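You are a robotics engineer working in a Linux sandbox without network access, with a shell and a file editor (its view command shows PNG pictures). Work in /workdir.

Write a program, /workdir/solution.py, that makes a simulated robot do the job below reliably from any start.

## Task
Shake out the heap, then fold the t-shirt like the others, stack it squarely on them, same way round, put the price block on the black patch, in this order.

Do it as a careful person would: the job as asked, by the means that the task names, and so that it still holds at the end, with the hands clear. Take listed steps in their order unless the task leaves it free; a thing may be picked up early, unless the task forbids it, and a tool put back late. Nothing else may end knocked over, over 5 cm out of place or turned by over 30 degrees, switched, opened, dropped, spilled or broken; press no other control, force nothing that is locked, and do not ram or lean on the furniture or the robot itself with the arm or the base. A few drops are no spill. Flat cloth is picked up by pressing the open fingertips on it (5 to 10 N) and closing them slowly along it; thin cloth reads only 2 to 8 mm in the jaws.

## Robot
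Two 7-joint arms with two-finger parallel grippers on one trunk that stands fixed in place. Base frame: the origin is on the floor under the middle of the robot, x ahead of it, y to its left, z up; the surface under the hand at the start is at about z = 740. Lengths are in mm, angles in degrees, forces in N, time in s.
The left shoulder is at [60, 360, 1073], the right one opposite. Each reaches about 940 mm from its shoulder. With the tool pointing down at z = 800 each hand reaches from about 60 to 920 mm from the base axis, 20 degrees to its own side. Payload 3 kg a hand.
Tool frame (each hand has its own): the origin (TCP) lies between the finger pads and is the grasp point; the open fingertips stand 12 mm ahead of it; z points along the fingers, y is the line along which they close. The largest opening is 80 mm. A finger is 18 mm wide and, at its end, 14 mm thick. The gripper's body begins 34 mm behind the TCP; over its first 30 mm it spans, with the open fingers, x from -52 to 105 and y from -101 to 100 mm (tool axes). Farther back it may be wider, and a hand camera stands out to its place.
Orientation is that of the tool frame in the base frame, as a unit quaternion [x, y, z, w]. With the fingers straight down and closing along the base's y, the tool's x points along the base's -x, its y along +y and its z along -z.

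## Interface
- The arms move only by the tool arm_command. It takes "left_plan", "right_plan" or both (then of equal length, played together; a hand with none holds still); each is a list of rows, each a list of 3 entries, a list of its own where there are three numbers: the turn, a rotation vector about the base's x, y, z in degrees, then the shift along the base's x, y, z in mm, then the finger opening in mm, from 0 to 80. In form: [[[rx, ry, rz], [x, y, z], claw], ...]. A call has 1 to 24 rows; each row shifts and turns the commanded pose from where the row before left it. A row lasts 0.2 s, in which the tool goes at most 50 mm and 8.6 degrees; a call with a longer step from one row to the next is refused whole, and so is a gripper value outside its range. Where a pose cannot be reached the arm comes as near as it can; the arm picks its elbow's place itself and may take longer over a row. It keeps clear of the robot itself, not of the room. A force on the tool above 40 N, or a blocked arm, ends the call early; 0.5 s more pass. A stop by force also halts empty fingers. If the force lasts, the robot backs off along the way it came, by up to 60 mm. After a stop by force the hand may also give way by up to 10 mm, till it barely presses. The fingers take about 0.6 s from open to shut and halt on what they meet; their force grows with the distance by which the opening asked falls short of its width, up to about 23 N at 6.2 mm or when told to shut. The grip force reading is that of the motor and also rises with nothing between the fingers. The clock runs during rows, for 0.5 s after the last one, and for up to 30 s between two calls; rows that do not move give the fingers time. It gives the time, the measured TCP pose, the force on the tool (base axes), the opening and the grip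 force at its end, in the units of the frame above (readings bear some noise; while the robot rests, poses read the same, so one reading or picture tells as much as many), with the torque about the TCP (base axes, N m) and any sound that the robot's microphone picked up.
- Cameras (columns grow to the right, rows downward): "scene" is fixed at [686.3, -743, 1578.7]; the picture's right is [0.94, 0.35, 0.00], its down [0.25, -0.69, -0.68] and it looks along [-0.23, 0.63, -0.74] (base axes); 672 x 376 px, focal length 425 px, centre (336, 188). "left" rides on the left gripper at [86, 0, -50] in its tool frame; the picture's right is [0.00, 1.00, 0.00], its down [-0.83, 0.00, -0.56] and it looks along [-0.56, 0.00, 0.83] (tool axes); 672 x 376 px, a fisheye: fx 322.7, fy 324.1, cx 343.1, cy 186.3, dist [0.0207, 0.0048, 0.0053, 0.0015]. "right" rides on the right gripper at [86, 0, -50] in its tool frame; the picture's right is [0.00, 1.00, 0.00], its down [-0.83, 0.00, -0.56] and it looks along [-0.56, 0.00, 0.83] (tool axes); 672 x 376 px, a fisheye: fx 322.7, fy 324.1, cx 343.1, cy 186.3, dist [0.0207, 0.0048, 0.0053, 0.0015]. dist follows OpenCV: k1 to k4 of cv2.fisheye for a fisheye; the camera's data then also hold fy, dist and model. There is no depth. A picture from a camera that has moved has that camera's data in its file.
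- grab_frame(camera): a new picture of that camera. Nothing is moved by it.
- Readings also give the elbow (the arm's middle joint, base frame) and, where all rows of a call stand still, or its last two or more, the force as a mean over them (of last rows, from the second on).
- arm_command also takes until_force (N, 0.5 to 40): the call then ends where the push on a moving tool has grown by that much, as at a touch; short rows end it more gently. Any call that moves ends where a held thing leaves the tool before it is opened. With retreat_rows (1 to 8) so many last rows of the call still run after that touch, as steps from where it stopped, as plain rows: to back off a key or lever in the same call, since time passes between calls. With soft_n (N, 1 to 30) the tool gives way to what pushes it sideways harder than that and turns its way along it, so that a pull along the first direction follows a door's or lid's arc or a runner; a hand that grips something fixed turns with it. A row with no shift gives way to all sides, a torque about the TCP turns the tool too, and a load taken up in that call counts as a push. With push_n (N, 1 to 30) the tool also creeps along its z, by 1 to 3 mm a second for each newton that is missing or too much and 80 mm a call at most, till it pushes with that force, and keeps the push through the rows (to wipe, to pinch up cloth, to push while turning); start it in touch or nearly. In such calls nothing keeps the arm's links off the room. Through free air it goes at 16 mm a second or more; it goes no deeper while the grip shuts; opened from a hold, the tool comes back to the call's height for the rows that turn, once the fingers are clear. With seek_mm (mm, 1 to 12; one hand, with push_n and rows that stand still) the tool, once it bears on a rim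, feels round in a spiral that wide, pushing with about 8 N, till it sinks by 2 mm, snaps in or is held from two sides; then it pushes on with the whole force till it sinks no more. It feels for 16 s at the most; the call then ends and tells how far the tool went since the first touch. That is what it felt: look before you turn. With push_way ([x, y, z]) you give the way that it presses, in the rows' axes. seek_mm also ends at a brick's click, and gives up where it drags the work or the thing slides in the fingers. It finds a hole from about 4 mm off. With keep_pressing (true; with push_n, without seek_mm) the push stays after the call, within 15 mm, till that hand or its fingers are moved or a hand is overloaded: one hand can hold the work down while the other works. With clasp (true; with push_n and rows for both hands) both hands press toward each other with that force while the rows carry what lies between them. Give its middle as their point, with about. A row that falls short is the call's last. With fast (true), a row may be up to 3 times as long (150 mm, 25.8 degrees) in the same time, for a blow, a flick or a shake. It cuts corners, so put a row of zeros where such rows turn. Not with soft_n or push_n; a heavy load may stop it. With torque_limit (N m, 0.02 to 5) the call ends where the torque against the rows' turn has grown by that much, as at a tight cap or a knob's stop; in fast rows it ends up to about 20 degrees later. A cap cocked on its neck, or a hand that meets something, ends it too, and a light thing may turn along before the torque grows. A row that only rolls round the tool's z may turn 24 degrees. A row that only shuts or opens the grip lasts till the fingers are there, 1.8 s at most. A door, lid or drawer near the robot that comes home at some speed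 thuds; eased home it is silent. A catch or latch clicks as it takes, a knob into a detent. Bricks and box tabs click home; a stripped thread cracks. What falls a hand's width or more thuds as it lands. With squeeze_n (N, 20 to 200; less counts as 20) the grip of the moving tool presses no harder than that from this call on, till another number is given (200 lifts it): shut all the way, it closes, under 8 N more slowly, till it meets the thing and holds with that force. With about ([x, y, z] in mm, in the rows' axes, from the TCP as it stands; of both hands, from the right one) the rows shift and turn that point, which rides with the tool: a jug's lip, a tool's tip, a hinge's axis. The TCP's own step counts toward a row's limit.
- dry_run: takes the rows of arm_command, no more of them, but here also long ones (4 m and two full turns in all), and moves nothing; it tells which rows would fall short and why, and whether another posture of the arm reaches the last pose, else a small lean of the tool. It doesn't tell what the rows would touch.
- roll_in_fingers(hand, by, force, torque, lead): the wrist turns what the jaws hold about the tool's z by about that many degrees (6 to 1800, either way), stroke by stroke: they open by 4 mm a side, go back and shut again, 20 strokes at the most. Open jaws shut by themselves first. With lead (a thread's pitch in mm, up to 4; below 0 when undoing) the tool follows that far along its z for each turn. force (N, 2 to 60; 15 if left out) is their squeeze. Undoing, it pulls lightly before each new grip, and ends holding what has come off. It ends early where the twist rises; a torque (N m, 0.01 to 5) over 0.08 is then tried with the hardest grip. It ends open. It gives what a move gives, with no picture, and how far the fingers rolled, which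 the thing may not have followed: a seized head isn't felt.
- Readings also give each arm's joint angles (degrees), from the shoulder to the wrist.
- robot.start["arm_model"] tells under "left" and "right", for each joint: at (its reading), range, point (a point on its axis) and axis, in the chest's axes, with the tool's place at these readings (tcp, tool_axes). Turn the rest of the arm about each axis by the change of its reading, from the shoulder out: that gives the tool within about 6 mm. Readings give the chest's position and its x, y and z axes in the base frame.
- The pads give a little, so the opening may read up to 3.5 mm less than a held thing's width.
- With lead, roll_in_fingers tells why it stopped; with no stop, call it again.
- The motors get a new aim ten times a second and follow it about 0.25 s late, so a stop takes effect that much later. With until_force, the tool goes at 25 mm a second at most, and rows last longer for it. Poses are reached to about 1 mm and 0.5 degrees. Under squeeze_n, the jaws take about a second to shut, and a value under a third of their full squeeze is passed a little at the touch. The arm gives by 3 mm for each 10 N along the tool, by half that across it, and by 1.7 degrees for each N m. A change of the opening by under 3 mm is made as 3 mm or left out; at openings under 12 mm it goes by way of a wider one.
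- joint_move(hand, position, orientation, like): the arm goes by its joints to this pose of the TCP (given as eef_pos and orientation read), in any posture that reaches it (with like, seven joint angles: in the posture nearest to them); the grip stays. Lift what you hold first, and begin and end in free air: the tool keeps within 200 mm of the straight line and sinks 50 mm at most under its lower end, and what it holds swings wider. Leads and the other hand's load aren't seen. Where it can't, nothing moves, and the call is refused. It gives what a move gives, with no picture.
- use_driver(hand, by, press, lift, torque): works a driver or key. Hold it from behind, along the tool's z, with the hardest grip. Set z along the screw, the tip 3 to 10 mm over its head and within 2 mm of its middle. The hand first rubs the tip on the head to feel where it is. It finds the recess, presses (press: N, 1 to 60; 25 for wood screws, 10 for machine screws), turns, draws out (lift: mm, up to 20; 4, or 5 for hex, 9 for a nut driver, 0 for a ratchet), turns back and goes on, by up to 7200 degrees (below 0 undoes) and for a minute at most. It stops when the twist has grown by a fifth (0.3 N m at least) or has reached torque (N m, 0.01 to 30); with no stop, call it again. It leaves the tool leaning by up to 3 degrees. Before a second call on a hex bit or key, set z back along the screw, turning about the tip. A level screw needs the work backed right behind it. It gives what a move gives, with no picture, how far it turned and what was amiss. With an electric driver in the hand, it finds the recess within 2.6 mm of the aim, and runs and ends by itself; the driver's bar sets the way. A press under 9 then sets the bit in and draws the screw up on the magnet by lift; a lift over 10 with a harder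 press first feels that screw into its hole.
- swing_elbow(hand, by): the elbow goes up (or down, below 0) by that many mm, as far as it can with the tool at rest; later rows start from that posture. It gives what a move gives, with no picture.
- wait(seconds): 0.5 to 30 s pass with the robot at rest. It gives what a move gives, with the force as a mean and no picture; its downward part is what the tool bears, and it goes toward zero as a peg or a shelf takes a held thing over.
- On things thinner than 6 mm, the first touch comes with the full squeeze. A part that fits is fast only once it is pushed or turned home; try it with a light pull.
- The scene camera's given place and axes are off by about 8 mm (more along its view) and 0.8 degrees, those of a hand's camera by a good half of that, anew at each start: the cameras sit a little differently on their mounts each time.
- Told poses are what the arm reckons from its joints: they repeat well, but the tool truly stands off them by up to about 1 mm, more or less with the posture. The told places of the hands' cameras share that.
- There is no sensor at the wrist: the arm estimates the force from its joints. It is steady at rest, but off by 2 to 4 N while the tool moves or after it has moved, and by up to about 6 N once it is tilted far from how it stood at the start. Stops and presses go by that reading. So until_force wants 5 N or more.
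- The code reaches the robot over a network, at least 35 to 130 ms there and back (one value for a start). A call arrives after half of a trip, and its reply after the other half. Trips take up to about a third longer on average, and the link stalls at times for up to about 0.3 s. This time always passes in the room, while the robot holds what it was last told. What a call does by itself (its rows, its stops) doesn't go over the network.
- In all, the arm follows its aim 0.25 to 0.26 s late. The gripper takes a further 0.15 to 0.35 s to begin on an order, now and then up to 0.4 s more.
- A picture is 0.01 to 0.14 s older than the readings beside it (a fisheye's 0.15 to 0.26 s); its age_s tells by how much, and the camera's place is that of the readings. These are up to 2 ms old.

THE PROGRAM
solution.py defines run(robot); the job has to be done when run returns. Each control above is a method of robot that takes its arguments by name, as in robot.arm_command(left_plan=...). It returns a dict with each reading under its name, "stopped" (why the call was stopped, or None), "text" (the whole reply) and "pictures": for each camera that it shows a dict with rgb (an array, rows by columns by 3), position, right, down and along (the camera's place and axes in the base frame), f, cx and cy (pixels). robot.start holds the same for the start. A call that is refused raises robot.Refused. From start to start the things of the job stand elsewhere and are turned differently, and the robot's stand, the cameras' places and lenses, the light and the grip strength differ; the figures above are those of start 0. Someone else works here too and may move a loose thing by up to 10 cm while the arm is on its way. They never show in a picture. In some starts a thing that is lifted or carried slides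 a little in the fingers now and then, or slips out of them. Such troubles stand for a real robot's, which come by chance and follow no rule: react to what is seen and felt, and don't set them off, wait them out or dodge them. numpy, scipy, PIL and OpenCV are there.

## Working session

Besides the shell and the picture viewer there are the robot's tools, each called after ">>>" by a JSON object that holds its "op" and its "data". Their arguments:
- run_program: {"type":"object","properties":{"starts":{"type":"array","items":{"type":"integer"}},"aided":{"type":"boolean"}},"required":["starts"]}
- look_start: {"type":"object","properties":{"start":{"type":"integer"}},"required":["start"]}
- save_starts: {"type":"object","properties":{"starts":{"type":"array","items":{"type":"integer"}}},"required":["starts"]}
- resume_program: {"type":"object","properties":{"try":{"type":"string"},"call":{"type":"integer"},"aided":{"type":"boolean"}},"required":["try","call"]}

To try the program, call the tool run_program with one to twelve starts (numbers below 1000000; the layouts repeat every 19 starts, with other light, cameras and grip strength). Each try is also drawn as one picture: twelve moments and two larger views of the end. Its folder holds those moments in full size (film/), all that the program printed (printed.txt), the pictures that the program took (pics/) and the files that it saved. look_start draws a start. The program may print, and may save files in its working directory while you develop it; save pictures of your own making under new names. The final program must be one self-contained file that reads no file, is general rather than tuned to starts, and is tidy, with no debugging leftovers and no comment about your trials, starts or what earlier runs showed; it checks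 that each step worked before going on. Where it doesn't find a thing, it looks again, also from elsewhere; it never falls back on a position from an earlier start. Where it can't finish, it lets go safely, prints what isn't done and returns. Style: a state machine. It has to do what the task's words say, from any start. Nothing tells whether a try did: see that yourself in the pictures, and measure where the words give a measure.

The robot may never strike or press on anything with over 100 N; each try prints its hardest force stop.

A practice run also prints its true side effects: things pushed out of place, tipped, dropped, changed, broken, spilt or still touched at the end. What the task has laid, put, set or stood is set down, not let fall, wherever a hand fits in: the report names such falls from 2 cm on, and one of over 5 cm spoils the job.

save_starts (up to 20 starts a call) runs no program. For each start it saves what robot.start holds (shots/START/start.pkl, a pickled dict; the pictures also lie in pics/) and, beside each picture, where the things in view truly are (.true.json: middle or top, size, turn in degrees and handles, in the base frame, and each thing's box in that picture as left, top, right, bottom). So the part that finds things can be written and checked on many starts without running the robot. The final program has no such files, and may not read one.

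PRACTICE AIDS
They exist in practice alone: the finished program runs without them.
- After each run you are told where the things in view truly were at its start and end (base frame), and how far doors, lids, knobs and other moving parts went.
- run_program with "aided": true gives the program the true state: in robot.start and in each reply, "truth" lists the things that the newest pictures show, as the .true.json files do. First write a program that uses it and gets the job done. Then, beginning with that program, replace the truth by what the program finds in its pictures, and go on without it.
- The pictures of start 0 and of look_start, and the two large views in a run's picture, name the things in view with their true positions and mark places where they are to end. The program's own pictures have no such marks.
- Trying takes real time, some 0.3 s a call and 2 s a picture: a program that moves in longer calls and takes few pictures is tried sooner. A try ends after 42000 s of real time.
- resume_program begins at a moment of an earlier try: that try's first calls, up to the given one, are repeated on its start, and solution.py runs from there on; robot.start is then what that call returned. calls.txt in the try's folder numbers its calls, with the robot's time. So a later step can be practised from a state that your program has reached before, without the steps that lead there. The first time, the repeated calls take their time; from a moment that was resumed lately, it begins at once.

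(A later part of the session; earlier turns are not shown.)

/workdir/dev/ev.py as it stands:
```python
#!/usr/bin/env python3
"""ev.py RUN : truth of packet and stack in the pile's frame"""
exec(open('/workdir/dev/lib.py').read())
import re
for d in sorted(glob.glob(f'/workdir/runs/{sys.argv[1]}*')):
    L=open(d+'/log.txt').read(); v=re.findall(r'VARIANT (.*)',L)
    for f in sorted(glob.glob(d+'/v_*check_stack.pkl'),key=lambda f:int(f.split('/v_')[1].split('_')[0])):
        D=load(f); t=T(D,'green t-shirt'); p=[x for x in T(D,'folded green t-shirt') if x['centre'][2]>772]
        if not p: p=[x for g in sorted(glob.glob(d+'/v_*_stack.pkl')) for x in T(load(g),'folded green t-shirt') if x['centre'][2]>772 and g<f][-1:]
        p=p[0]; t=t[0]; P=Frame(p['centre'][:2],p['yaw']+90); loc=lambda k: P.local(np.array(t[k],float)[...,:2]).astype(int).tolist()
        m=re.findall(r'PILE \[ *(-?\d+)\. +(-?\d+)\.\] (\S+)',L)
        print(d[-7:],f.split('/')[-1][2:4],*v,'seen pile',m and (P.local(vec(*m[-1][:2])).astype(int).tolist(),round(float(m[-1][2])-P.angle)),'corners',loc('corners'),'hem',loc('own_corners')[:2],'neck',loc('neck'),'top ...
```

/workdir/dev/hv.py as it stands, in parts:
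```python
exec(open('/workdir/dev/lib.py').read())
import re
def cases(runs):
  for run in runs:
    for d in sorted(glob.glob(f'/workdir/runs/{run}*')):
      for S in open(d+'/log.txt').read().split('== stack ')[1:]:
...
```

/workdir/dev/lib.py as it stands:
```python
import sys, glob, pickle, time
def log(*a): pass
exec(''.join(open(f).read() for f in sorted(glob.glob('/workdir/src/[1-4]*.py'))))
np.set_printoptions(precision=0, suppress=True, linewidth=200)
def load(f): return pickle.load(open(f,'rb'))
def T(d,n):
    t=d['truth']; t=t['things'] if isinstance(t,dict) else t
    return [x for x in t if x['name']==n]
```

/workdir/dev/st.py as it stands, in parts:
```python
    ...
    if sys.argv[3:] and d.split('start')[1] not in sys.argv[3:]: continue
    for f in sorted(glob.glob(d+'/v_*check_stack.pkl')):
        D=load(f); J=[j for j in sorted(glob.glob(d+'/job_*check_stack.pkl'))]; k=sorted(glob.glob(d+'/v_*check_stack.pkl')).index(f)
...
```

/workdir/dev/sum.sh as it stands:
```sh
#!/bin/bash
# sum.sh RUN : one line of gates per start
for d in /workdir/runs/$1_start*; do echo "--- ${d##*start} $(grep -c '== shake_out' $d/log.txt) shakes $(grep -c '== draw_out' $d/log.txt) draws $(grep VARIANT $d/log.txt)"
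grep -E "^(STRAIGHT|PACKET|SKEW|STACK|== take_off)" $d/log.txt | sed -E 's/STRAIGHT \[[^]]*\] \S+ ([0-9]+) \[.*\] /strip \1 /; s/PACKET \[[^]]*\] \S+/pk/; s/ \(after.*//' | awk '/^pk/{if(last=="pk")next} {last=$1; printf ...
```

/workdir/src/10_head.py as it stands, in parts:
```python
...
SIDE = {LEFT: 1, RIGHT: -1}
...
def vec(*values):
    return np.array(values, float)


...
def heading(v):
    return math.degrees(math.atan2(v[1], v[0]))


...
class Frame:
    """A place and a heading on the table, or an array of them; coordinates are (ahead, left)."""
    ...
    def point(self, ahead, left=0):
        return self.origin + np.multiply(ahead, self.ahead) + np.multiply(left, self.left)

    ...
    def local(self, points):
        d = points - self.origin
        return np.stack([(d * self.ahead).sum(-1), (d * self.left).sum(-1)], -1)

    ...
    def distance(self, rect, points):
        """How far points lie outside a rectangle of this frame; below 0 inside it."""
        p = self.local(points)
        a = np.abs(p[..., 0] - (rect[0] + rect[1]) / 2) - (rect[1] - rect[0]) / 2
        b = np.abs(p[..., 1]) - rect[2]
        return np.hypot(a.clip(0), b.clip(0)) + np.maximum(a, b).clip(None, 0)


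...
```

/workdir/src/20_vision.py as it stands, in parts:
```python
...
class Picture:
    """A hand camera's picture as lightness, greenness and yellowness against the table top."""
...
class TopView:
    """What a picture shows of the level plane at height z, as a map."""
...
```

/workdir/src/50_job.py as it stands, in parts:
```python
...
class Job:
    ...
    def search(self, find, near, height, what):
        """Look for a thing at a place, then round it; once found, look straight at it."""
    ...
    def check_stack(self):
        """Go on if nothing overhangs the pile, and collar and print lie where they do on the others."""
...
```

>>> {"op": "run_program", "data": {"starts": [164,165,166,167,168,169,170,171,172,173,174,175], "aided": true}}

```text
start 164: the program ran to its end; ended at 334 s after 281 calls; force stops 2, the hardest at 40 N; side effects: none; picture: runs/053_start164/film.png
truly, at the start (base frame, mm): green t-shirt middle [708.0, 174.0, 775.0], its own corners (two of the hem, then the upper outer ends) [[609.0, 186.0, 742.0], [689.0, 143.0, 741.0], [753.0, 83.0, 741.0], [708.0, 278.0, 741.0]], the middle of its top edge [813.0, 179.0, 748.0], 22% lying open; price block middle [370.0, -248.0, 755.0], turned -96.0 degrees; black patch top [404.0, -445.0, 754.0], turned -94.0 degrees; folded green t-shirt middle [568.0, -460.0, 782.0], turned -93.0 degrees; pine display board middle [523.0, -453.0, 747.0], turned -94.0 degrees; folded green t-shirt middle [574.0, -455.0, 762.0], turned -95.0 degrees
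truly, at the end (base frame, mm): green t-shirt middle [559.0, -464.0, 805.0], its own corners (two of the hem, then the upper outer ends) [[628.0, -438.0, 806.0], [628.0, -518.0, 799.0], [600.0, -504.0, 812.0], [579.0, -487.0, 814.0]], the middle of its top edge [665.0, -462.0, 794.0], 31% lying open; price block middle [411.0, -445.0, 769.0], turned -94.0 degrees; black patch top [411.0, -444.0, 754.0], turned -94.0 degrees; folded green t-shirt middle [575.0, -459.0, 782.0], turned -93.0 degrees; folded green t-shirt middle [581.0, -454.0, 762.0], turned -95.0 degrees; pine display board middle [531.0, -452.0, 747.0], turned -94.0 degrees
fetch_board: stopped in row 2 (right hand): the force on the tool passed its limit at 40 N (the readings are from after the stop); the commanded pose is now the measured one
return_board: stopped in row 2 (right hand): the force on the tool passed its limit at 40 N (the readings are from after the stop); the commanded pose is now the measured one
Done

start 165: the program ran to its end; ended at 327 s after 238 calls; force stops 0; side effects: none; picture: runs/053_start165/film.png
truly, at the start (base frame, mm): green t-shirt middle [719.0, 116.0, 775.0], its own corners (two of the hem, then the upper outer ends) [[625.0, 82.0, 742.0], [717.0, 80.0, 741.0], [801.0, 56.0, 741.0], [672.0, 209.0, 741.0]], the middle of its top edge [810.0, 168.0, 748.0], 23% lying open; price block middle [359.0, -289.0, 755.0], turned -106.0 degrees; black patch top [392.0, -460.0, 754.0], turned -91.0 degrees; folded green t-shirt middle [557.0, -467.0, 782.0], turned -90.0 degrees; folded green t-shirt middle [563.0, -462.0, 762.0], turned -92.0 degrees; pine display board middle [512.0, -462.0, 747.0], turned -91.0 degrees
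truly, at the end (base frame, mm): green t-shirt middle [555.0, -459.0, 807.0], its own corners (two of the hem, then the upper outer ends) [[625.0, -426.0, 799.0], [622.0, -488.0, 800.0], [583.0, -445.0, 802.0], [587.0, -396.0, 816.0]], the middle of its top edge [661.0, -469.0, 794.0], 30% lying open; price block middle [397.0, -457.0, 769.0], turned -89.0 degrees; black patch top [398.0, -460.0, 754.0], turned -88.0 degrees; folded green t-shirt middle [563.0, -459.0, 782.0], turned -87.0 degrees; folded green t-shirt middle [569.0, -454.0, 762.0], turned -90.0 degrees; pine display board middle [518.0, -457.0, 747.0], turned -88.0 degrees
Done

start 166: the program ran to its end; ended at 837 s after 642 calls; force stops 0; side effects: none; picture: runs/053_start166/film.png
truly, at the start (base frame, mm): green t-shirt middle [764.0, 182.0, 775.0], its own corners (two of the hem, then the upper outer ends) [[663.0, 184.0, 742.0], [748.0, 150.0, 741.0], [817.0, 97.0, 741.0], [753.0, 286.0, 741.0]], the middle of its top edge [867.0, 198.0, 748.0], 23% lying open; price block middle [294.0, -251.0, 755.0], turned -108.0 degrees; black patch top [359.0, -447.0, 754.0], turned -94.0 degrees; folded green t-shirt middle [524.0, -462.0, 782.0], turned -93.0 degrees; folded green t-shirt middle [529.0, -457.0, 762.0], turned -95.0 degrees; pine display board middle [479.0, -455.0, 747.0], turned -94.0 degrees
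truly, at the end (base frame, mm): green t-shirt middle [530.0, -457.0, 805.0], its own corners (two of the hem, then the upper outer ends) [[614.0, -410.0, 799.0], [612.0, -521.0, 803.0], [558.0, -441.0, 797.0], [564.0, -397.0, 811.0]], the middle of its top edge [632.0, -466.0, 793.0], 31% lying open; price block middle [364.0, -445.0, 769.0], turned -95.0 degrees; black patch top [369.0, -445.0, 754.0], turned -94.0 degrees; folded green t-shirt middle [531.0, -462.0, 782.0], turned -93.0 degrees; folded green t-shirt middle [537.0, -457.0, 762.0], turned -96.0 degrees; pine display board middle [489.0, -454.0, 747.0], turned -94.0 degrees
take_off: stopped in row 2 (right hand): the held thing left the tool; the commanded pose is now the measured one
take_off: stopped in row 2 (right hand): the held thing left the tool; the commanded pose is now the measured one
place_block: stopped in row 6 (right hand): the held thing left the tool; the commanded pose is now the measured one
Done

start 167: the program ran to its end; ended at 916 s after 713 calls; force stops 0; side effects: none; picture: runs/053_start167/film.png
truly, at the start (base frame, mm): green t-shirt middle [654.0, 406.0, 775.0], its own corners (two of the hem, then the upper outer ends) [[594.0, 326.0, 742.0], [671.0, 374.0, 741.0], [755.0, 400.0, 741.0], [563.0, 458.0, 741.0]], the middle of its top edge [701.0, 500.0, 748.0], 23% lying open; price block middle [647.0, -201.0, 755.0], turned -23.0 degrees; black patch top [827.0, -314.0, 754.0], turned -35.0 degrees; folded green t-shirt middle [925.0, -181.0, 782.0], turned -34.0 degrees; pine display board middle [896.0, -216.0, 747.0], turned -35.0 degrees; folded green t-shirt middle [921.0, -172.0, 762.0], turned -37.0 degrees
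truly, at the end (base frame, mm): green t-shirt middle [919.0, -176.0, 805.0], its own corners (two of the hem, then the upper outer ends) [[929.0, -82.0, 806.0], [1011.0, -137.0, 805.0], [986.0, -151.0, 807.0], [901.0, -180.0, 804.0]], the middle of its top edge [953.0, -81.0, 798.0], 31% lying open; price block middle [821.0, -308.0, 769.0], turned -33.0 degrees; black patch top [828.0, -306.0, 754.0], turned -34.0 degrees; pine display board middle [895.0, -207.0, 747.0], turned -34.0 degrees; folded green t-shirt middle [923.0, -171.0, 782.0], turned -33.0 degrees; folded green t-shirt middle [919.0, -161.0, 762.0], turned -35.0 degrees
Done

start 168: the program ran to its end; ended at 325 s after 247 calls; force stops 0; side effects: none; picture: runs/053_start168/film.png
truly, at the start (base frame, mm): green t-shirt middle [713.0, -103.0, 775.0], its own corners (two of the hem, then the upper outer ends) [[622.0, -144.0, 742.0], [713.0, -139.0, 741.0], [798.0, -157.0, 741.0], [659.0, -14.0, 741.0]], the middle of its top edge [800.0, -44.0, 748.0], 23% lying open; price block middle [294.0, -484.0, 755.0], turned -96.0 degrees; black patch top [345.0, -668.0, 754.0], turned -90.0 degrees; folded green t-shirt middle [511.0, -670.0, 782.0], turned -88.0 degrees; folded green t-shirt middle [517.0, -665.0, 762.0], turned -91.0 degrees; pine display board middle [465.0, -667.0, 747.0], turned -90.0 degrees
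truly, at the end (base frame, mm): green t-shirt middle [503.0, -671.0, 803.0], its own corners (two of the hem, then the upper outer ends) [[592.0, -607.0, 799.0], [586.0, -731.0, 799.0], [539.0, -667.0, 801.0], [515.0, -633.0, 804.0]], the middle of its top edge [607.0, -677.0, 794.0], 32% lying open; price block middle [351.0, -667.0, 769.0], turned -90.0 degrees; black patch top [350.0, -667.0, 754.0], turned -89.0 degrees; folded green t-shirt middle [515.0, -669.0, 782.0], turned -88.0 degrees; folded green t-shirt middle [521.0, -664.0, 762.0], turned -91.0 degrees; pine display board middle [470.0, -666.0, 747.0], turned -89.0 degrees
Done

start 169: the program ran to its end; ended at 332 s after 287 calls; force stops 0; side effects: none; picture: runs/053_start169/film.png
truly, at the start (base frame, mm): green t-shirt middle [649.0, 357.0, 775.0], its own corners (two of the hem, then the upper outer ends) [[629.0, 259.0, 742.0], [678.0, 336.0, 741.0], [743.0, 395.0, 741.0], [545.0, 366.0, 741.0]], the middle of its top edge [653.0, 462.0, 748.0], 22% lying open; price block middle [640.0, -222.0, 755.0], turned -42.0 degrees; black patch top [793.0, -296.0, 754.0], turned -47.0 degrees
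truly, at the end (base frame, mm): green t-shirt middle [915.0, -168.0, 805.0], its own corners (two of the hem, then the upper outer ends) [[921.0, -68.0, 799.0], [1007.0, -156.0, 799.0], [936.0, -140.0, 809.0], [896.0, -100.0, 809.0]], the middle of its top edge [987.0, -90.0, 790.0], 31% lying open; price block middle [792.0, -288.0, 769.0], turned -45.0 degrees; black patch top [799.0, -285.0, 754.0], turned -44.0 degrees; pine display board middle [882.0, -198.0, 747.0], turned -44.0 degrees; folded green t-shirt middle [917.0, -167.0, 782.0], turned -42.0 degrees; folded green t-shirt middle [917.0, -159.0, 762.0], turned -45.0 degrees
Done

start 170: the program ran to its end; ended at 1494 s after 1141 calls; force stops 0; side effects: none; picture: runs/053_start170/film.png
truly, at the start (base frame, mm): green t-shirt middle [644.0, 549.0, 775.0], its own corners (two of the hem, then the upper outer ends) [[594.0, 463.0, 742.0], [665.0, 520.0, 741.0], [745.0, 555.0, 741.0], [549.0, 590.0, 741.0]], the middle of its top edge [681.0, 647.0, 748.0], 23% lying open; price block middle [629.0, -55.0, 755.0], turned -34.0 degrees; black patch top [764.0, -170.0, 754.0], turned -49.0 degrees
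truly, at the end (base frame, mm): green t-shirt middle [885.0, -48.0, 806.0], its own corners (two of the hem, then the upper outer ends) [[915.0, 58.0, 804.0], [968.0, -41.0, 797.0], [969.0, -41.0, 802.0], [912.0, -42.0, 807.0]], the middle of its top edge [938.0, 38.0, 799.0], 30% lying open; price block middle [767.0, -156.0, 769.0], turned -42.0 degrees; black patch top [770.0, -158.0, 754.0], turned -43.0 degrees; desk lamp middle [736.0, -651.0, 1088.0], turned -135.0 degrees; desk lamp switch middle [754.0, -735.0, 882.0], slid to -0.0 (shut 0.0, open 2.0); pine display board middle [852.0, -71.0, 747.0], turned -43.0 degrees; top left craft chest drawer middle [656.0, -700.0, 693.0], slid to 0.0 (shut 0.0, open 343.0); folded green t-shirt middle [885.0, -40.0, 782.0], turned -42.0 degrees
truly, parts that move: desk lamp switch slides from 0 (shut) to 2 (open) mm: -0 at the start, -0 to -0 on the way, -0 at the end; top left craft chest drawer slides from 0 (shut) to 343 (open) mm: 0 at the start, 0 to 0 on the way, 0 at the end
place_block: stopped in row 16 (right hand): the held thing left the tool; the commanded pose is now the measured one
Done

start 171: the program ran to its end; ended at 367 s after 310 calls; force stops 0; side effects: none; picture: runs/053_start171/film.png
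truly, at the start (base frame, mm): green t-shirt middle [748.0, 158.0, 775.0], its own corners (two of the hem, then the upper outer ends) [[649.0, 172.0, 742.0], [728.0, 127.0, 741.0], [791.0, 67.0, 741.0], [750.0, 262.0, 741.0]], the middle of its top edge [853.0, 161.0, 748.0], 23% lying open; price block middle [343.0, -235.0, 755.0], turned -92.0 degrees; black patch top [413.0, -411.0, 754.0], turned -90.0 degrees; folded green t-shirt middle [578.0, -416.0, 782.0], turned -89.0 degrees; folded green t-shirt middle [584.0, -411.0, 762.0], turned -92.0 degrees; pine display board middle [533.0, -412.0, 747.0], turned -90.0 degrees
truly, at the end (base frame, mm): green t-shirt middle [577.0, -415.0, 807.0], its own corners (two of the hem, then the upper outer ends) [[657.0, -380.0, 803.0], [642.0, -440.0, 800.0], [599.0, -412.0, 805.0], [597.0, -365.0, 806.0]], the middle of its top edge [680.0, -416.0, 793.0], 28% lying open; price block middle [411.0, -411.0, 769.0], turned -90.0 degrees; black patch top [415.0, -411.0, 754.0], turned -90.0 degrees; folded green t-shirt middle [580.0, -415.0, 782.0], turned -88.0 degrees; folded green t-shirt middle [586.0, -409.0, 762.0], turned -91.0 degrees; pine display board middle [535.0, -411.0, 747.0], turned -90.0 degrees
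place_block: the price block is not in the fingers
place_block: stopped in row 17 (right hand): the held thing left the tool; the commanded pose is now the measured one
Done

start 172: the program ran to its end; ended at 362 s after 285 calls; force stops 0; side effects: none; picture: runs/053_start172/film.png
truly, at the start (base frame, mm): green t-shirt middle [677.0, 442.0, 775.0], its own corners (two of the hem, then the upper outer ends) [[641.0, 349.0, 742.0], [703.0, 416.0, 741.0], [776.0, 464.0, 741.0], [577.0, 467.0, 741.0]], the middle of its top edge [698.0, 545.0, 748.0], 23% lying open; price block middle [630.0, -193.0, 755.0], turned -63.0 degrees; black patch top [780.0, -320.0, 754.0], turned -46.0 degrees
truly, at the end (base frame, mm): green t-shirt middle [898.0, -202.0, 806.0], its own corners (two of the hem, then the upper outer ends) [[923.0, -111.0, 798.0], [979.0, -194.0, 801.0], [939.0, -204.0, 806.0], [883.0, -163.0, 812.0]], the middle of its top edge [962.0, -121.0, 794.0], 30% lying open; price block middle [783.0, -313.0, 769.0], turned -43.0 degrees; black patch top [787.0, -313.0, 754.0], turned -43.0 degrees; pine display board middle [869.0, -226.0, 747.0], turned -43.0 degrees; folded green t-shirt middle [903.0, -196.0, 782.0], turned -42.0 degrees; folded green t-shirt middle [903.0, -187.0, 762.0], turned -45.0 degrees
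Done

start 173: the program ran to its end; ended at 330 s after 257 calls; force stops 0; side effects: none; picture: runs/053_start173/film.png
truly, at the start (base frame, mm): green t-shirt middle [664.0, 80.0, 775.0], its own corners (two of the hem, then the upper outer ends) [[580.0, 27.0, 742.0], [669.0, 44.0, 741.0], [756.0, 38.0, 741.0], [599.0, 161.0, 741.0]], the middle of its top edge [743.0, 150.0, 748.0], 23% lying open; price block middle [315.0, -329.0, 755.0], turned -98.0 degrees; black patch top [337.0, -526.0, 754.0], turned -98.0 degrees; folded green t-shirt middle [499.0, -553.0, 782.0], turned -97.0 degrees; folded green t-shirt middle [504.0, -549.0, 762.0], turned -99.0 degrees; pine display board middle [455.0, -543.0, 747.0], turned -98.0 degrees
truly, at the end (base frame, mm): green t-shirt middle [503.0, -550.0, 805.0], its own corners (two of the hem, then the upper outer ends) [[583.0, -506.0, 798.0], [570.0, -628.0, 799.0], [519.0, -563.0, 805.0], [516.0, -538.0, 801.0]], the middle of its top edge [608.0, -562.0, 791.0], 32% lying open; price block middle [342.0, -526.0, 769.0], turned -96.0 degrees; black patch top [344.0, -527.0, 754.0], turned -96.0 degrees; folded green t-shirt middle [507.0, -549.0, 782.0], turned -95.0 degrees; folded green t-shirt middle [512.0, -545.0, 762.0], turned -98.0 degrees; pine display board middle [463.0, -541.0, 747.0], turned -96.0 degrees
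Done

start 174: the program ran to its end; ended at 814 s after 637 calls; force stops 0; side effects: none; picture: runs/053_start174/film.png
truly, at the start (base frame, mm): green t-shirt middle [660.0, 389.0, 775.0], its own corners (two of the hem, then the upper outer ends) [[617.0, 299.0, 742.0], [683.0, 362.0, 741.0], [760.0, 403.0, 741.0], [562.0, 423.0, 741.0]], the middle of its top edge [689.0, 490.0, 748.0], 23% lying open; price block middle [616.0, -195.0, 755.0], turned -60.0 degrees; black patch top [835.0, -304.0, 754.0], turned -35.0 degrees
truly, at the end (base frame, mm): green t-shirt middle [929.0, -157.0, 806.0], its own corners (two of the hem, then the upper outer ends) [[914.0, -61.0, 798.0], [1014.0, -109.0, 799.0], [959.0, -151.0, 797.0], [902.0, -120.0, 806.0]], the middle of its top edge [990.0, -75.0, 791.0], 30% lying open; price block middle [832.0, -294.0, 769.0], turned -36.0 degrees; black patch top [835.0, -293.0, 754.0], turned -35.0 degrees; pine display board middle [903.0, -194.0, 747.0], turned -35.0 degrees; folded green t-shirt middle [932.0, -159.0, 782.0], turned -33.0 degrees; folded green t-shirt middle [928.0, -149.0, 762.0], turned -36.0 degrees
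draw_out: the shirt is not drawn out
Done

start 175: the program ran to its end; ended at 349 s after 287 calls; force stops 0; side effects: none; picture: runs/053_start175/film.png
truly, at the start (base frame, mm): green t-shirt middle [679.0, 406.0, 775.0], its own corners (two of the hem, then the upper outer ends) [[628.0, 319.0, 742.0], [700.0, 376.0, 741.0], [780.0, 411.0, 741.0], [583.0, 447.0, 741.0]], the middle of its top edge [716.0, 504.0, 748.0], 22% lying open; price block middle [648.0, -203.0, 755.0], turned -49.0 degrees; black patch top [805.0, -335.0, 754.0], turned -39.0 degrees
truly, at the end (base frame, mm): green t-shirt middle [907.0, -204.0, 806.0], its own corners (two of the hem, then the upper outer ends) [[924.0, -118.0, 800.0], [1009.0, -171.0, 802.0], [938.0, -211.0, 809.0], [909.0, -180.0, 798.0]], the middle of its top edge [973.0, -127.0, 794.0], 30% lying open; price block middle [810.0, -329.0, 769.0], turned -37.0 degrees; black patch top [813.0, -326.0, 754.0], turned -37.0 degrees; pine display board middle [885.0, -230.0, 747.0], turned -37.0 degrees; folded green t-shirt middle [914.0, -196.0, 782.0], turned -35.0 degrees; folded green t-shirt middle [911.0, -186.0, 762.0], turned -38.0 degrees
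Done
```

```bash
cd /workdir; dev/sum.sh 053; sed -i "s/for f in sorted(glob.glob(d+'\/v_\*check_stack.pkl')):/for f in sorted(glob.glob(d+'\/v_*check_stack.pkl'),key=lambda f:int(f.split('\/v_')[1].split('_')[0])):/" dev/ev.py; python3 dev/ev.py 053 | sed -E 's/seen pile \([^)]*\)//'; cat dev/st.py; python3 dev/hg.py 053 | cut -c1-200
```

```text
--- 164 1 shakes 1 draws 
strip 178 190 collar 7 hem 156 | pk 190 182 fill 0.91 neck [-84. -9.] | SKEW [79.0, -79.7] | STACK [-107. -98.] [98. 93.] print 3880 [-59. -2.] neck [80. 3.]
--- 165 1 shakes 1 draws 
strip 179 187 collar 4 hem 150 | pk 190 181 fill 0.91 neck [-82. -5.] | SKEW [84.2, -75.4] | STACK [-99. -95.] [100. 90.] print 2448 [-37. 1.] neck [ 86. -15.]
--- 166 5 shakes 4 draws 
strip 169 194 collar 6 hem 150 | pk 189 184 fill 0.88 neck [-80. 4.] | SKEW [86.7, -74.3] | STACK [-102. -106.] [100. 90.] print 3856 [-48. -10.] neck [ 83. -19.] | == take_off | == take_off | == take_off
strip 178 182 collar 1 hem 147 | pk 185 179 fill 0.91 neck [-81. -1.] | SKEW [75.3, -86.0] | STACK [-93. -92.] [98. 92.] print 3604 [-51. 0.] neck [88. -1.]
--- 167 9 shakes 3 draws 
strip 174 197 collar 2 hem 172 | pk 191 182 fill 0.9 neck [-81. 9.] | SKEW [82.8, -82.5] | STACK [-101. -94.] [92. 98.] print 3880 [-51. 9.] neck [75. 22.] | == take_off
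strip 189 188 collar 11 hem 151 | pk 186 189 fill 0.92 neck [-83. 11.] | SKEW [82.3, -84.1] | STACK [-100. -97.] [92. 98.] print 3708 [-57. 7.] neck [78. 16.]
--- 168 1 shakes 1 draws 
strip 188 190 collar 6 hem 169 | pk 186 195 fill 0.89 neck [-82. -1.] | SKEW [89.2, -78.8] | STACK [-101. -101.] [ 99. 101.] print 3600 [-57. 3.] neck [83. -7.]
--- 169 1 shakes 1 draws 
strip 178 191 collar 3 hem 154 | pk 196 181 fill 0.89 neck [-80. 7.] | SKEW [83.0, -93.7] | STACK [-102. -100.] [90. 91.] print 3876 [-47. -1.] neck [79. -0.]
--- 170 13 shakes 6 draws 
strip 182 195 collar 2 hem 160 | pk 191 193 fill 0.88 neck [-82. 3.] | SKEW [93.9, -74.4] | STACK [-107. -107.] [95. 96.] print 4288 [-56. 6.] neck [80. -3.] | == take_off
strip 182 187 collar 11 hem 158 | pk 191 185 fill 0.9 neck [-83. 7.] | SKEW [71.2, -88.7] | STACK [-106. -99.] [ 96. 102.] print 4268 [-52. -2.] neck [74. 31.] | == take_off
strip 176 190 collar 4 hem 161 | pk 190 180 fill 0.91 neck [-83. 7.] | SKEW [91.9, -82.6] | STACK [-104. -94.] [97. 94.] print 4100 [-56. 9.] neck [81. 7.]
--- 171 1 shakes 1 draws 
strip 170 195 collar 0 hem 140 | pk 189 172 fill 0.92 neck [-82. -3.] | SKEW [76.1, -80.3] | STACK [-92. -91.] [102. 88.] print 3964 [-50. -0.] neck [90. 1.]
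--- 172 1 shakes 1 draws 
strip 175 188 collar 0 hem 149 | pk 192 171 fill 0.91 neck [-82. 3.] | SKEW [85.3, -80.8] | STACK [-99. -93.] [93. 93.] print 3536 [-45. 11.] neck [81. 12.]
--- 173 1 shakes 1 draws 
strip 180 194 collar 4 hem 162 | pk 194 187 fill 0.9 neck [-84. -7.] | SKEW [84.9, -89.2] | STACK [ -97. -102.] [106. 93.] print 4136 [-49. -1.] neck [91. -3.]
--- 174 5 shakes 4 draws 
strip 165 186 collar 1 hem 181 | pk 182 184 fill 0.91 neck [-79. 4.] | SKEW [73.9, -82.4] | STACK [-102. -97.] [92. 98.] print 3440 [-44. 10.] neck [76. 19.] | == take_off
strip 168 179 collar 2 hem 137 | pk 184 173 fill 0.9 neck [-80. -7.] | SKEW [75.5, -75.8] | STACK [-104. -85.] [84. 92.] print 3476 [-47. -4.] neck [71. -7.]
--- 175 1 shakes 1 draws 
strip 182 187 collar 8 hem 156 | pk 185 194 fill 0.88 neck [-81. -7.] | SKEW [76.1, -81.0] | STACK [-97. -93.] [92. 98.] print 3992 [-50. 6.] neck [79. -7.]
tart164 43  corners [[-99, 82], [-93, -89], [88, -83], [77, 87]] hem [[51, 23], [55, -55]] neck [89, 2] top 825 mid [-16, -5]
tart165 42  corners [[-93, -86], [83, -99], [89, 77], [-77, 89]] hem [[64, 28], [56, -32]] neck [97, -16] top 826 mid [-7, 0]
tart166 42  corners [[-92, -93], [81, -105], [88, 87], [-84, 84]] hem [[80, 93], [54, -81]] neck [98, -22] top 830 mid [-8, -12]
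tart166 97  corners [[-84, -90], [90, -91], [95, 87], [-85, 89]] hem [[80, 55], [83, -54]] neck [102, 0] top 824 mid [0, 4]
tart167 48  corners [[-88, -84], [96, -61], [80, 98], [-94, 85]] hem [[77, 61], [56, -55]] neck [91, 22] top 826 mid [-9, 4]
tart167 10  corners [[-84, -93], [87, -80], [79, 97], [-92, 88]] hem [[78, 43], [76, -56]] neck [91, 23] top 824 mid [-6, 1]
tart168 42  corners [[-88, 96], [-99, -93], [79, -95], [69, 98]] hem [[78, 59], [68, -63]] neck [91, -10] top 820 mid [-12, -1]
tart169 43  corners [[-86, -85], [91, -96], [88, 91], [-86, 87]] hem [[76, 62], [68, -59]] neck [103, 0] top 826 mid [-1, 0]
tart170 46  corners [[-94, -92], [89, -88], [74, 96], [-82, 86]] hem [[84, 36], [61, -76]] neck [95, 4] top 825 mid [-6, -4]
tart170 10  corners [[-76, -100], [95, -77], [76, 89], [-106, 73]] hem [[63, 68], [63, -26]] neck [87, 25] top 823 mid [-13, 1]
tart170 16  corners [[-89, -88], [90, -88], [74, 96], [-79, 88]] hem [[92, 44], [55, -60]] neck [91, 14] top 831 mid [-5, -5]
tart171 42  corners [[-90, 75], [-85, -79], [95, -90], [94, 79]] hem [[77, 32], [61, -27]] neck [98, -3] top 826 mid [-3, 0]
tart172 44  corners [[-94, -77], [88, -85], [87, 92], [-91, 83]] hem [[75, 41], [52, -55]] neck [95, 6] top 825 mid [-7, 0]
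tart173 43  corners [[-89, 85], [-87, -91], [95, -89], [89, 88]] hem [[72, 49], [69, -73]] neck [102, -4] top 824 mid [-4, 0]
tart174 53  corners [[-81, -87], [68, -96], [88, 98], [-94, 90]] hem [[78, 86], [76, -75]] neck [100, 25] top 824 mid [-4, 6]
tart174 99  corners [[-86, -80], [95, -87], [96, 81], [-78, 93]] hem [[73, 68], [86, -41]] neck [102, -3] top 825 mid [0, 3]
tart175 44  corners [[-92, -90], [81, -90], [82, 89], [-90, 96]] hem [[69, 37], [75, -63]] neck [90, -7] top 829 mid [-10, 0]
#!/usr/bin/env python3
"""st.py out RUN [starts] : the last check_stack picture of each start in the pile's frame, beside the hanging packet"""
exec(open('/workdir/dev/lib.py').read())
ims=[]
for d in sorted(glob.glob(f'/workdir/runs/{sys.argv[2]}*'),key=lambda d:int(d.split('start')[1])):
    if sys.argv[3:] and d.split('start')[1] not in sys.argv[3:]: continue
    for f in sorted(glob.glob(d+'/v_*check_stack.pkl')):
        D=load(f); J=[j for j in sorted(glob.glob(d+'/job_*check_stack.pkl'))]; k=sorted(glob.glob(d+'/v_*check_stack.pkl')).index(f)
        F=Frame(*load(J[min(k,len(J)-1)])['pile']); P=Picture(D['pic'],D.get('mount',np.zeros(6))); g=(np.arange(320)[::-1]-160)*.9
        xy=F.points(np.dstack(np.meshgrid(g,g,indexing='ij'))); u,v=P.project(np.dstack([xy,np.full(xy.shape[:2],802)]))
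        im=cv2.remap(np.ascontiguousarray(D['pic']['rgb'][...,::-1]),u,v,cv2.INTER_CUBIC); im=np.clip(im*(200/np.percentile(im,85))*1.25,0,255).astype('u1')
        for t in (-90,90): im[49:270:4,int(159-t/.9)]=(0,0,255)
        for t in (-99.5,99.5): im[int(159-t/.9),59:260:4]=(0,0,255)
        cv2.putText(im,d.split('start')[1],(2,12),0,.5,(255,0,0)); ims.append(im)
n=min(4,len(ims))
while len(ims)%n: ims.append(np.zeros_like(ims[0]))
cv2.imwrite(sys.argv[1],np.vstack([np.hstack(ims[i:i+n]) for i in range(0,len(ims),n)]))
053_start164 neck [-4. -2.  2.  4.] hem [ -8. -11. -16. -15.] hang neck [  -2.   -2. -184.] hem [ -12.   19. -147.] [ -22.  -41. -150.] w [7.2, 7.4]
053_start165 neck [-1. -4. -0. -4.] hem [ 6.  6. 10.  8.] hang neck [   7.   -4. -187.] hem [ -19.   30. -153.] [ -14.  -18. -153.] w [6.7, 6.9]
053_start166 neck [-3.  4. -7. -9.] hem [13. 18. 16. 16.] hang neck [  11.    4. -188.] hem [ -35.   85. -155.] [ -24.  -49. -157.] w [6.4, 6.1]
053_start166 neck [-2. -5. -2. -4.] hem [-2. -7. -4. -3.] hang neck [   4.   -5. -188.] hem [ -24.   40. -164.] [ -11.  -55. -168.] w [6.1, 6.4]
053_start167 neck [11. 20. 23. 22.] hem [-0.  1.  2.  2.] hang neck [  -1.   20. -186.] hem [ -32.   51. -166.] [ -16.  -50. -156.] w [8.2, 7.3]
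053_start167 neck [21. 20. 21. 19.] hem [-12. -12. -10. -11.] hang neck [   0.   20. -175.] hem [ -18.   28. -162.] [ -17.  -51. -163.] w [8.2, 6.6]
053_start168 neck [ 3. -1.  1.  2.] hem [ 2. 11.  8.  9.] hang neck [  -3.   -1. -184.] hem [ -25.   67. -166.] [ -10.  -45. -158.] w [8.3, 6.5]
053_start169 neck [-3. -1. -8. -8.] hem [-17.   1.  -5.  -5.] hang neck [  15.   -1. -193.] hem [ -13.   50. -167.] [ -18.  -49. -162.] w [5.7, 7.3]
053_start170 neck [ 9. 23. 21. 20.] hem [-1.  4. -5. -6.] hang neck [  -1.   23. -180.] hem [ -16.   50. -168.] [ -17.  -42. -157.] w [7.3, 6.6]
053_start170 neck [15. 14. 10. 10.] hem [ 5. 13.  9.  9.] hang neck [   5.   14. -185.] hem [ -22.   50. -160.] [ -13.  -25. -153.] w [6.3, 6.3]
053_start170 neck [15. 21. 21. 20.] hem [-2.  4. -3. -3.] hang neck [   5.   21. -180.] hem [ -12.   45. -178.] [ -31.  -37. -154.] w [7.3, 5.6]
053_start171 neck [-3. -7. -3. -5.] hem [4. 4. 3. 3.] hang neck [  11.   -7. -187.] hem [ -19.   25. -162.] [ -13.  -17. -147.] w [6.5, 7.0]
053_start172 neck [ 8.  7. 14. 13.] hem [-6. -6. -2. -1.] hang neck [   8.    7. -188.] hem [ -19.   35. -168.] [ -20.  -46. -151.] w [6.7, 6.3]
053_start173 neck [-2. -8. -6. -5.] hem [  2.  -4. -13. -12.] hang neck [   8.   -8. -193.] hem [ -19.   45. -162.] [ -12.  -54. -165.] w [6.2, 5.9]
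053_start174 neck [-1. 13. 19. 21.] hem [ 7.  1. -1.  0.] hang neck [   6.   13. -188.] hem [ -29.   69. -168.] [ -23.  -68. -160.] w [7.4, 8.2]
053_start174 neck [-7.  2. -0. -1.] hem [-10.  15.  16.  15.] hang neck [   5.    2. -185.] hem [ -17.   58. -152.] [ -16.  -28. -170.] w [6.5, 7.0]
053_start175 neck [-11.  -7.  -4.  -7.] hem [ -2.  -9. -12. -12.] hang neck [  -2.   -7. -178.] hem [ -24.   31. -156.] [ -15.  -50. -164.] w [6.7, 6.7]
mean [2.66 5.2  5.97 5.2 ] far [ 5.62 11.15 11.7  10.93] near [-1.57 -3.29 -2.22 -2.98] sd [ 8.57 10.76 11.16 11.42]
hem mean [-1.17  1.59 -0.41 -0.33] [7.42 8.84 9.38 9.25]
table [1.03 2.47] 7.3
table+hem+dw [ 1.04  0.01 -0.13  2.48] 7.3
hang [0.96 0.22] 4.9
hang+table [0.88 0.12 0.31] 4.9
hang+hem [ 0.91 -0.31 -0.19 -0.07 -0.02] 3.9
laid [ 1.01 -0.84] 1.7
17
```

```bash
cd /workdir; grep -B7 -A2 "^TROUBLE" runs/053_start164/log.txt | cut -c1-210
```

```text
#165 pic 33_fetch_board right 777.0 0.29 [[440, 29, 744], [444, -5, 744], [492, -16, 749], [521, -4, 751], [422, 15, 742]]
BOARD [ 442. -243.] 2.6 -5 59 10
SLIDE [ 442. -243.] 3 -> [ 480. -240.] 3 push
#167 [1590s 223] fetch_board/slide_board/drag_board |l [607,418,940] Fz0.4 w79.7 q[12,11,-18,126,5,44,-3] Ey357 |r [428,-252,767] Fz7.5 w65.8 q[20,19,-3,149,10,25,5] Ey-303
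#169 [1593s 224] fetch_board/slide_board/drag_board |r [428,-252,767] Fz14.5 w65.8 q[20,19,-3,149,10,25,5] Ey-303
#171 [1595s 225] fetch_board/slide_board/drag_board |r [429,-251,767] Fz2.2 w65.8 q[20,19,-3,149,10,25,5] Ey-302
      >> stopped in row 2 (right hand): the force on the tool passed its limit at 40 N (the readings are from after the stop); the commanded pose is now the measured one
TROUBLE stopped in row 2 (right hand): the force on the tool passed its limit at 40 N (the readings are from after the stop); the commanded pose is now the measured one
#173 [1598s 226] let_go |r [428,-252,880] Fz0.1 w65.8 q[21,-1,-5,151,4,43,10] Ey-340
#175 [1599s 227] let_go |l [606,418,940] Fz1.0 w79.7 q[12,11,-18,126,5,44,-3] Ey357
--
#211 pic 44_return_board right 825.0 0.31 [[657, -216, 806], [665, -295, 799], [636, -284, 812], [614, -269, 814], [696, -235, 794]]
HOME [ 25. 215.] 5.8
SLIDE [ 443. -243.] 2 -> [ 483. -246.] 2 push
#213 [2201s 270] return_board/slide_board/drag_board |l [607,419,940] Fz-0.3 w79.9 q[0,11,-6,126,1,44,-1] Ey369 |r [428,-235,767] Fz8.8 w65.5 q[20,19,-1,148,9,24,8] Ey-300
#215 [2204s 271] return_board/slide_board/drag_board |r [428,-235,767] Fz13.5 w65.5 q[20,19,-1,148,9,24,8] Ey-300
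#217 [2211s 272] return_board/slide_board/drag_board |r [430,-236,767] Fz1.2 w65.5 q[20,19,-1,148,9,24,8] Ey-300
      >> stopped in row 2 (right hand): the force on the tool passed its limit at 40 N (the readings are from after the stop); the commanded pose is now the measured one
TROUBLE stopped in row 2 (right hand): the force on the tool passed its limit at 40 N (the readings are from after the stop); the commanded pose is now the measured one
#219 [2214s 274] let_go |r [431,-235,879] Fz0.7 w65.5 q[20,0,-3,150,5,42,12] Ey-335
#221 [2215s 275] let_go |l [608,419,940] Fz0.6 w79.9 q[0,10,-6,126,2,43,-1] Ey369
```

```bash
cd /workdir; python3 - <<'EOF'
s=open('dev/st.py').read()
s=s.replace("ims=[]\n","ims=[]\nimport re\ndef num(g): return sorted(glob.glob(g),key=lambda f:int(re.search(r'/(?:v|job)_(\\d+)',f)[1]))\n",1)
s=s.replace("sorted(glob.glob(d+'/v_*check_stack.pkl'))","num(d+'/v_*check_stack.pkl')").replace("sorted(glob.glob(d+'/job_*check_stack.pkl'))","num(d+'/job_*check_stack.pkl')").replace("n=min(4,","n=min(5,")
open('dev/st.py','w').write(s)
EOF
python3 dev/st.py /tmp/st.png 053 164 165 166 167 170 174 175
cat > dev/rg.py <<'EOF'
__name__='x'; exec(open('/workdir/dev/hv.py').read())
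R=[]
for n,H,z,D,E,fin in cases(sys.argv[1:]):
    sh=[];tips=[]
    for h,side in SIDE.items():
        v=TopView(Picture(D[h]['pic'],D[h]['mount']),H.origin,z-172,160,1)
        g=ndi.binary_opening(v.seen&(v.green>.25)&(H.distance((-80,80,130),v.xy)<0)); p=H.local(v.xy[g]); i=np.argmax(side*p[:,1]); sh.append(p[i,1]); tips.append(p[i,0])
        i=np.argmax(side*p[:,1]+.5*p[:,0]); tips.append(p[i,1])
    c=E.local(np.array(fin['corners'])[:,:2]); far=c[np.argsort(c[:,0])[2:]]
    R.append((int(n),np.mean(sh),E.local(vec(*fin['neck'][:2]))[1],far[:,1].mean(),H.origin[1]>130,(tips[1]+tips[3])/2,tips[0],tips[2]))
R=np.array(R); X=[]
for run in sys.argv[1:]:
    for d in sorted(glob.glob(f'/workdir/runs/{run}*')):
      for S in open(d+'/log.txt').read().split('== stack ')[1:]:
        if '== check_stack' not in S or 'TROUBLE' in S.split('== check_stack')[0]: continue
        m=re.search(r'PACKET \[ *(\S+) +(\S+) *\] (\S+) .*neck \[ *(\S+) +(\S+) *\]',S); a=vec(*m.groups()); neck=Frame(a[:2],a[2]).point(a[3],a[4])
        g=vec(*re.findall(r'pinch \|l \[(-?\d+),(-?\d+),(\d+)\].*? w([\d.]+) .*\|r \[(-?\d+),(-?\d+),(\d+)\].*? w([\d.]+) ',S.split('SKEW')[0])[-1]).reshape(2,4)
        X.append((Frame(g[:,:2].mean(0),heading(g[0]-g[1])-90).local(neck)[1],a[4],g[0,3]-g[1,3]))
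X=np.array(X); np.set_printoptions(precision=1); print(np.c_[R,X]); np.set_printoptions(precision=2)
F=dict(m=R[:,1],m2=R[:,5],far=R[:,4],tab=X[:,0],pk=X[:,1],dw=X[:,2])
for name,y in (('neck',R[:,2]),('shoulders',R[:,3]),('both',(R[:,2]+R[:,3])/2)):
    print(name,y.mean().round(1),y.std().round(1))
    for ks in ('m','m2','tab','pk','m2 tab','m2 pk','m pk','m2 pk far','m2 pk dw'):
        A=np.c_[tuple(F[k] for k in ks.split())+(np.ones(len(y)),)]; c=np.linalg.lstsq(A,y,rcond=None)[0]; print('  ',ks,c,(y-A@c).std().round(1))
EOF
python3 dev/rg.py 052 053
```

```text
[[152.   -1.2   1.    5.6   0.   -1.1 -17.7   1.8  -2.2  -5.    1.1]
 [153.    0.1   7.7   3.7   1.   -0.1   0.4 -10.7   4.3   5.    0.2]
 [154.    4.4  14.5   9.8   0.    4.4  -5.6  -9.6   9.8   5.    0.6]
 [154.   -2.4  10.4   9.2   0.   -2.  -19.1   2.    4.5   3.   -0.4]
 [155.    3.    5.8  15.9   1.    2.5 -12.7  -4.1   1.5  -1.    1.1]
 [156.    2.7  15.3  10.8   1.    3.   -9.8   9.8   6.8  -0.    0.9]
 [157.    1.7   2.8  -1.9   1.    1.8  -8.6   0.8  10.2   6.    0. ]
 [158.    3.   -0.5   4.8   0.    3.   -8.5  -4.5  -1.3   1.    0.6]
 [159.   -5.7 -16.8 -10.5   0.   -5.7  -3.  -23.5  -8.7  -4.    0.3]
 [160.   -2.8   2.8   4.8   1.   -2.9  -6.4  -7.6   2.6  -1.    0.9]
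 [161.    4.1  18.6  14.    1.    8.3 -13.3 -43.1   1.2   5.    2. ]
 [161.   -1.7 -10.5 -20.    1.   -2.3   0.   -8.4  15.5  11.   -0.6]
 [162.    8.6  20.5  16.3   1.    7.6 -21.8 -12.1   7.3   3.    2.6]
 [163.    1.   -2.6   3.2   0.   -0.   -6.5   1.5   3.4  -0.    0.6]
 [164.   -1.7   3.9   3.2   0.   -1.3 -25.6 -12.6  -3.1  -9.   -0.2]
 [165.    4.9  -4.1   0.6   0.    5.8  -5.8 -25.    1.3  -3.   -0.2]
 [166.    5.7  -9.1   3.2   0.    5.7 -28.4  -5.2  -1.6   5.    0.3]
 [166.   -4.5  -4.5  -7.    0.   -4.9 -12.9 -10.1  -2.7  -3.   -0.3]
 [167.    0.4  22.1  17.7   1.    4.7 -33.3 -37.2   9.2   9.    0.9]
 [167.   -1.3  18.9   4.2   1.   -1.9 -27.6  -2.1  15.2   9.    1.6]
 [168.    4.8   2.4  12.8   0.    1.1 -51.3 -17.9   6.3  -1.    1.8]
 [169.   -5.   -8.3  -9.7   1.   -4.9   6.7  -4.6  -1.9   7.   -1.6]
 [170.    9.   20.3  18.5   1.    8.2 -28.2  -6.3   7.5   3.    0.7]
 [170.   -8.   10.2  -9.1   1.   -8.2 -15.4  -5.6   7.3   5.    0. ]
 [170.    4.6  20.2   9.7   1.    4.3 -21.5  -2.4   8.7   7.    1.7]
 [171.   -2.6  -4.5  -6.4   0.   -2.6   1.5 -16.4  -1.3  -3.   -0.5]
 [172.    3.   13.3   9.8   1.    2.8 -13.6  -6.8   6.7   3.    0.4]
 [173.   -2.7  -5.   -0.9   0.   -3.4 -11.2 -12.2  -3.2  -5.    0.3]
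 [174.   -2.6  20.6  -4.1   1.    5.2 -50.6 -59.9   1.2   4.   -0.8]
 [174.   -0.   -1.3  -0.3   1.   -0.2 -14.7 -19.3  -7.4  -5.   -0.5]
 [175.   -1.9  -6.8  -0.1   1.   -1.2 -24.8 -23.5  -8.5  -7.    0. ]]
neck 5.1 10.9
   m [1.12 4.46] 9.9
   m2 [1.45 3.88] 9.1
   tab [1.02 2.17] 8.9
   pk [0.96 3.72] 9.8
   m2 tab [1.14 0.82 1.81] 7.7
   m2 pk [1.24 0.7  3.07] 8.4
   m pk [0.94 0.83 3.38] 9.1
   m2 pk far [ 1.19  0.37  7.04 -0.51] 7.9
   m2 pk dw [0.84 0.7  3.99 1.65] 7.8
shoulders 3.5 9.1
   m [1.63 2.59] 6.3
   m2 [1.5  2.25] 6.6
   tab [0.35 2.49] 8.9
   pk [0.09 3.36] 9.1
   m2 tab [1.46 0.09 2.03] 6.6
   m2 pk [ 1.57 -0.24  2.53] 6.5
   m pk [ 1.66 -0.14  2.77] 6.3
   m2 pk far [ 1.56 -0.31  1.48  1.78] 6.5
   m2 pk dw [ 1.06 -0.24  5.08  0.73] 5.1
both 4.3 9.2
   m [1.37 3.52] 7.3
   m2 [1.47 3.07] 6.8
   tab [0.68 2.33] 8.2
   pk [0.52 3.54] 8.8
   m2 tab [1.3  0.45 1.92] 6.3
   m2 pk [1.4  0.23 2.8 ] 6.7
   m pk [1.3  0.34 3.08] 7.1
   m2 pk far [1.37 0.03 4.26 0.63] 6.5
   m2 pk dw [0.95 0.23 4.54 1.19] 5.7
```

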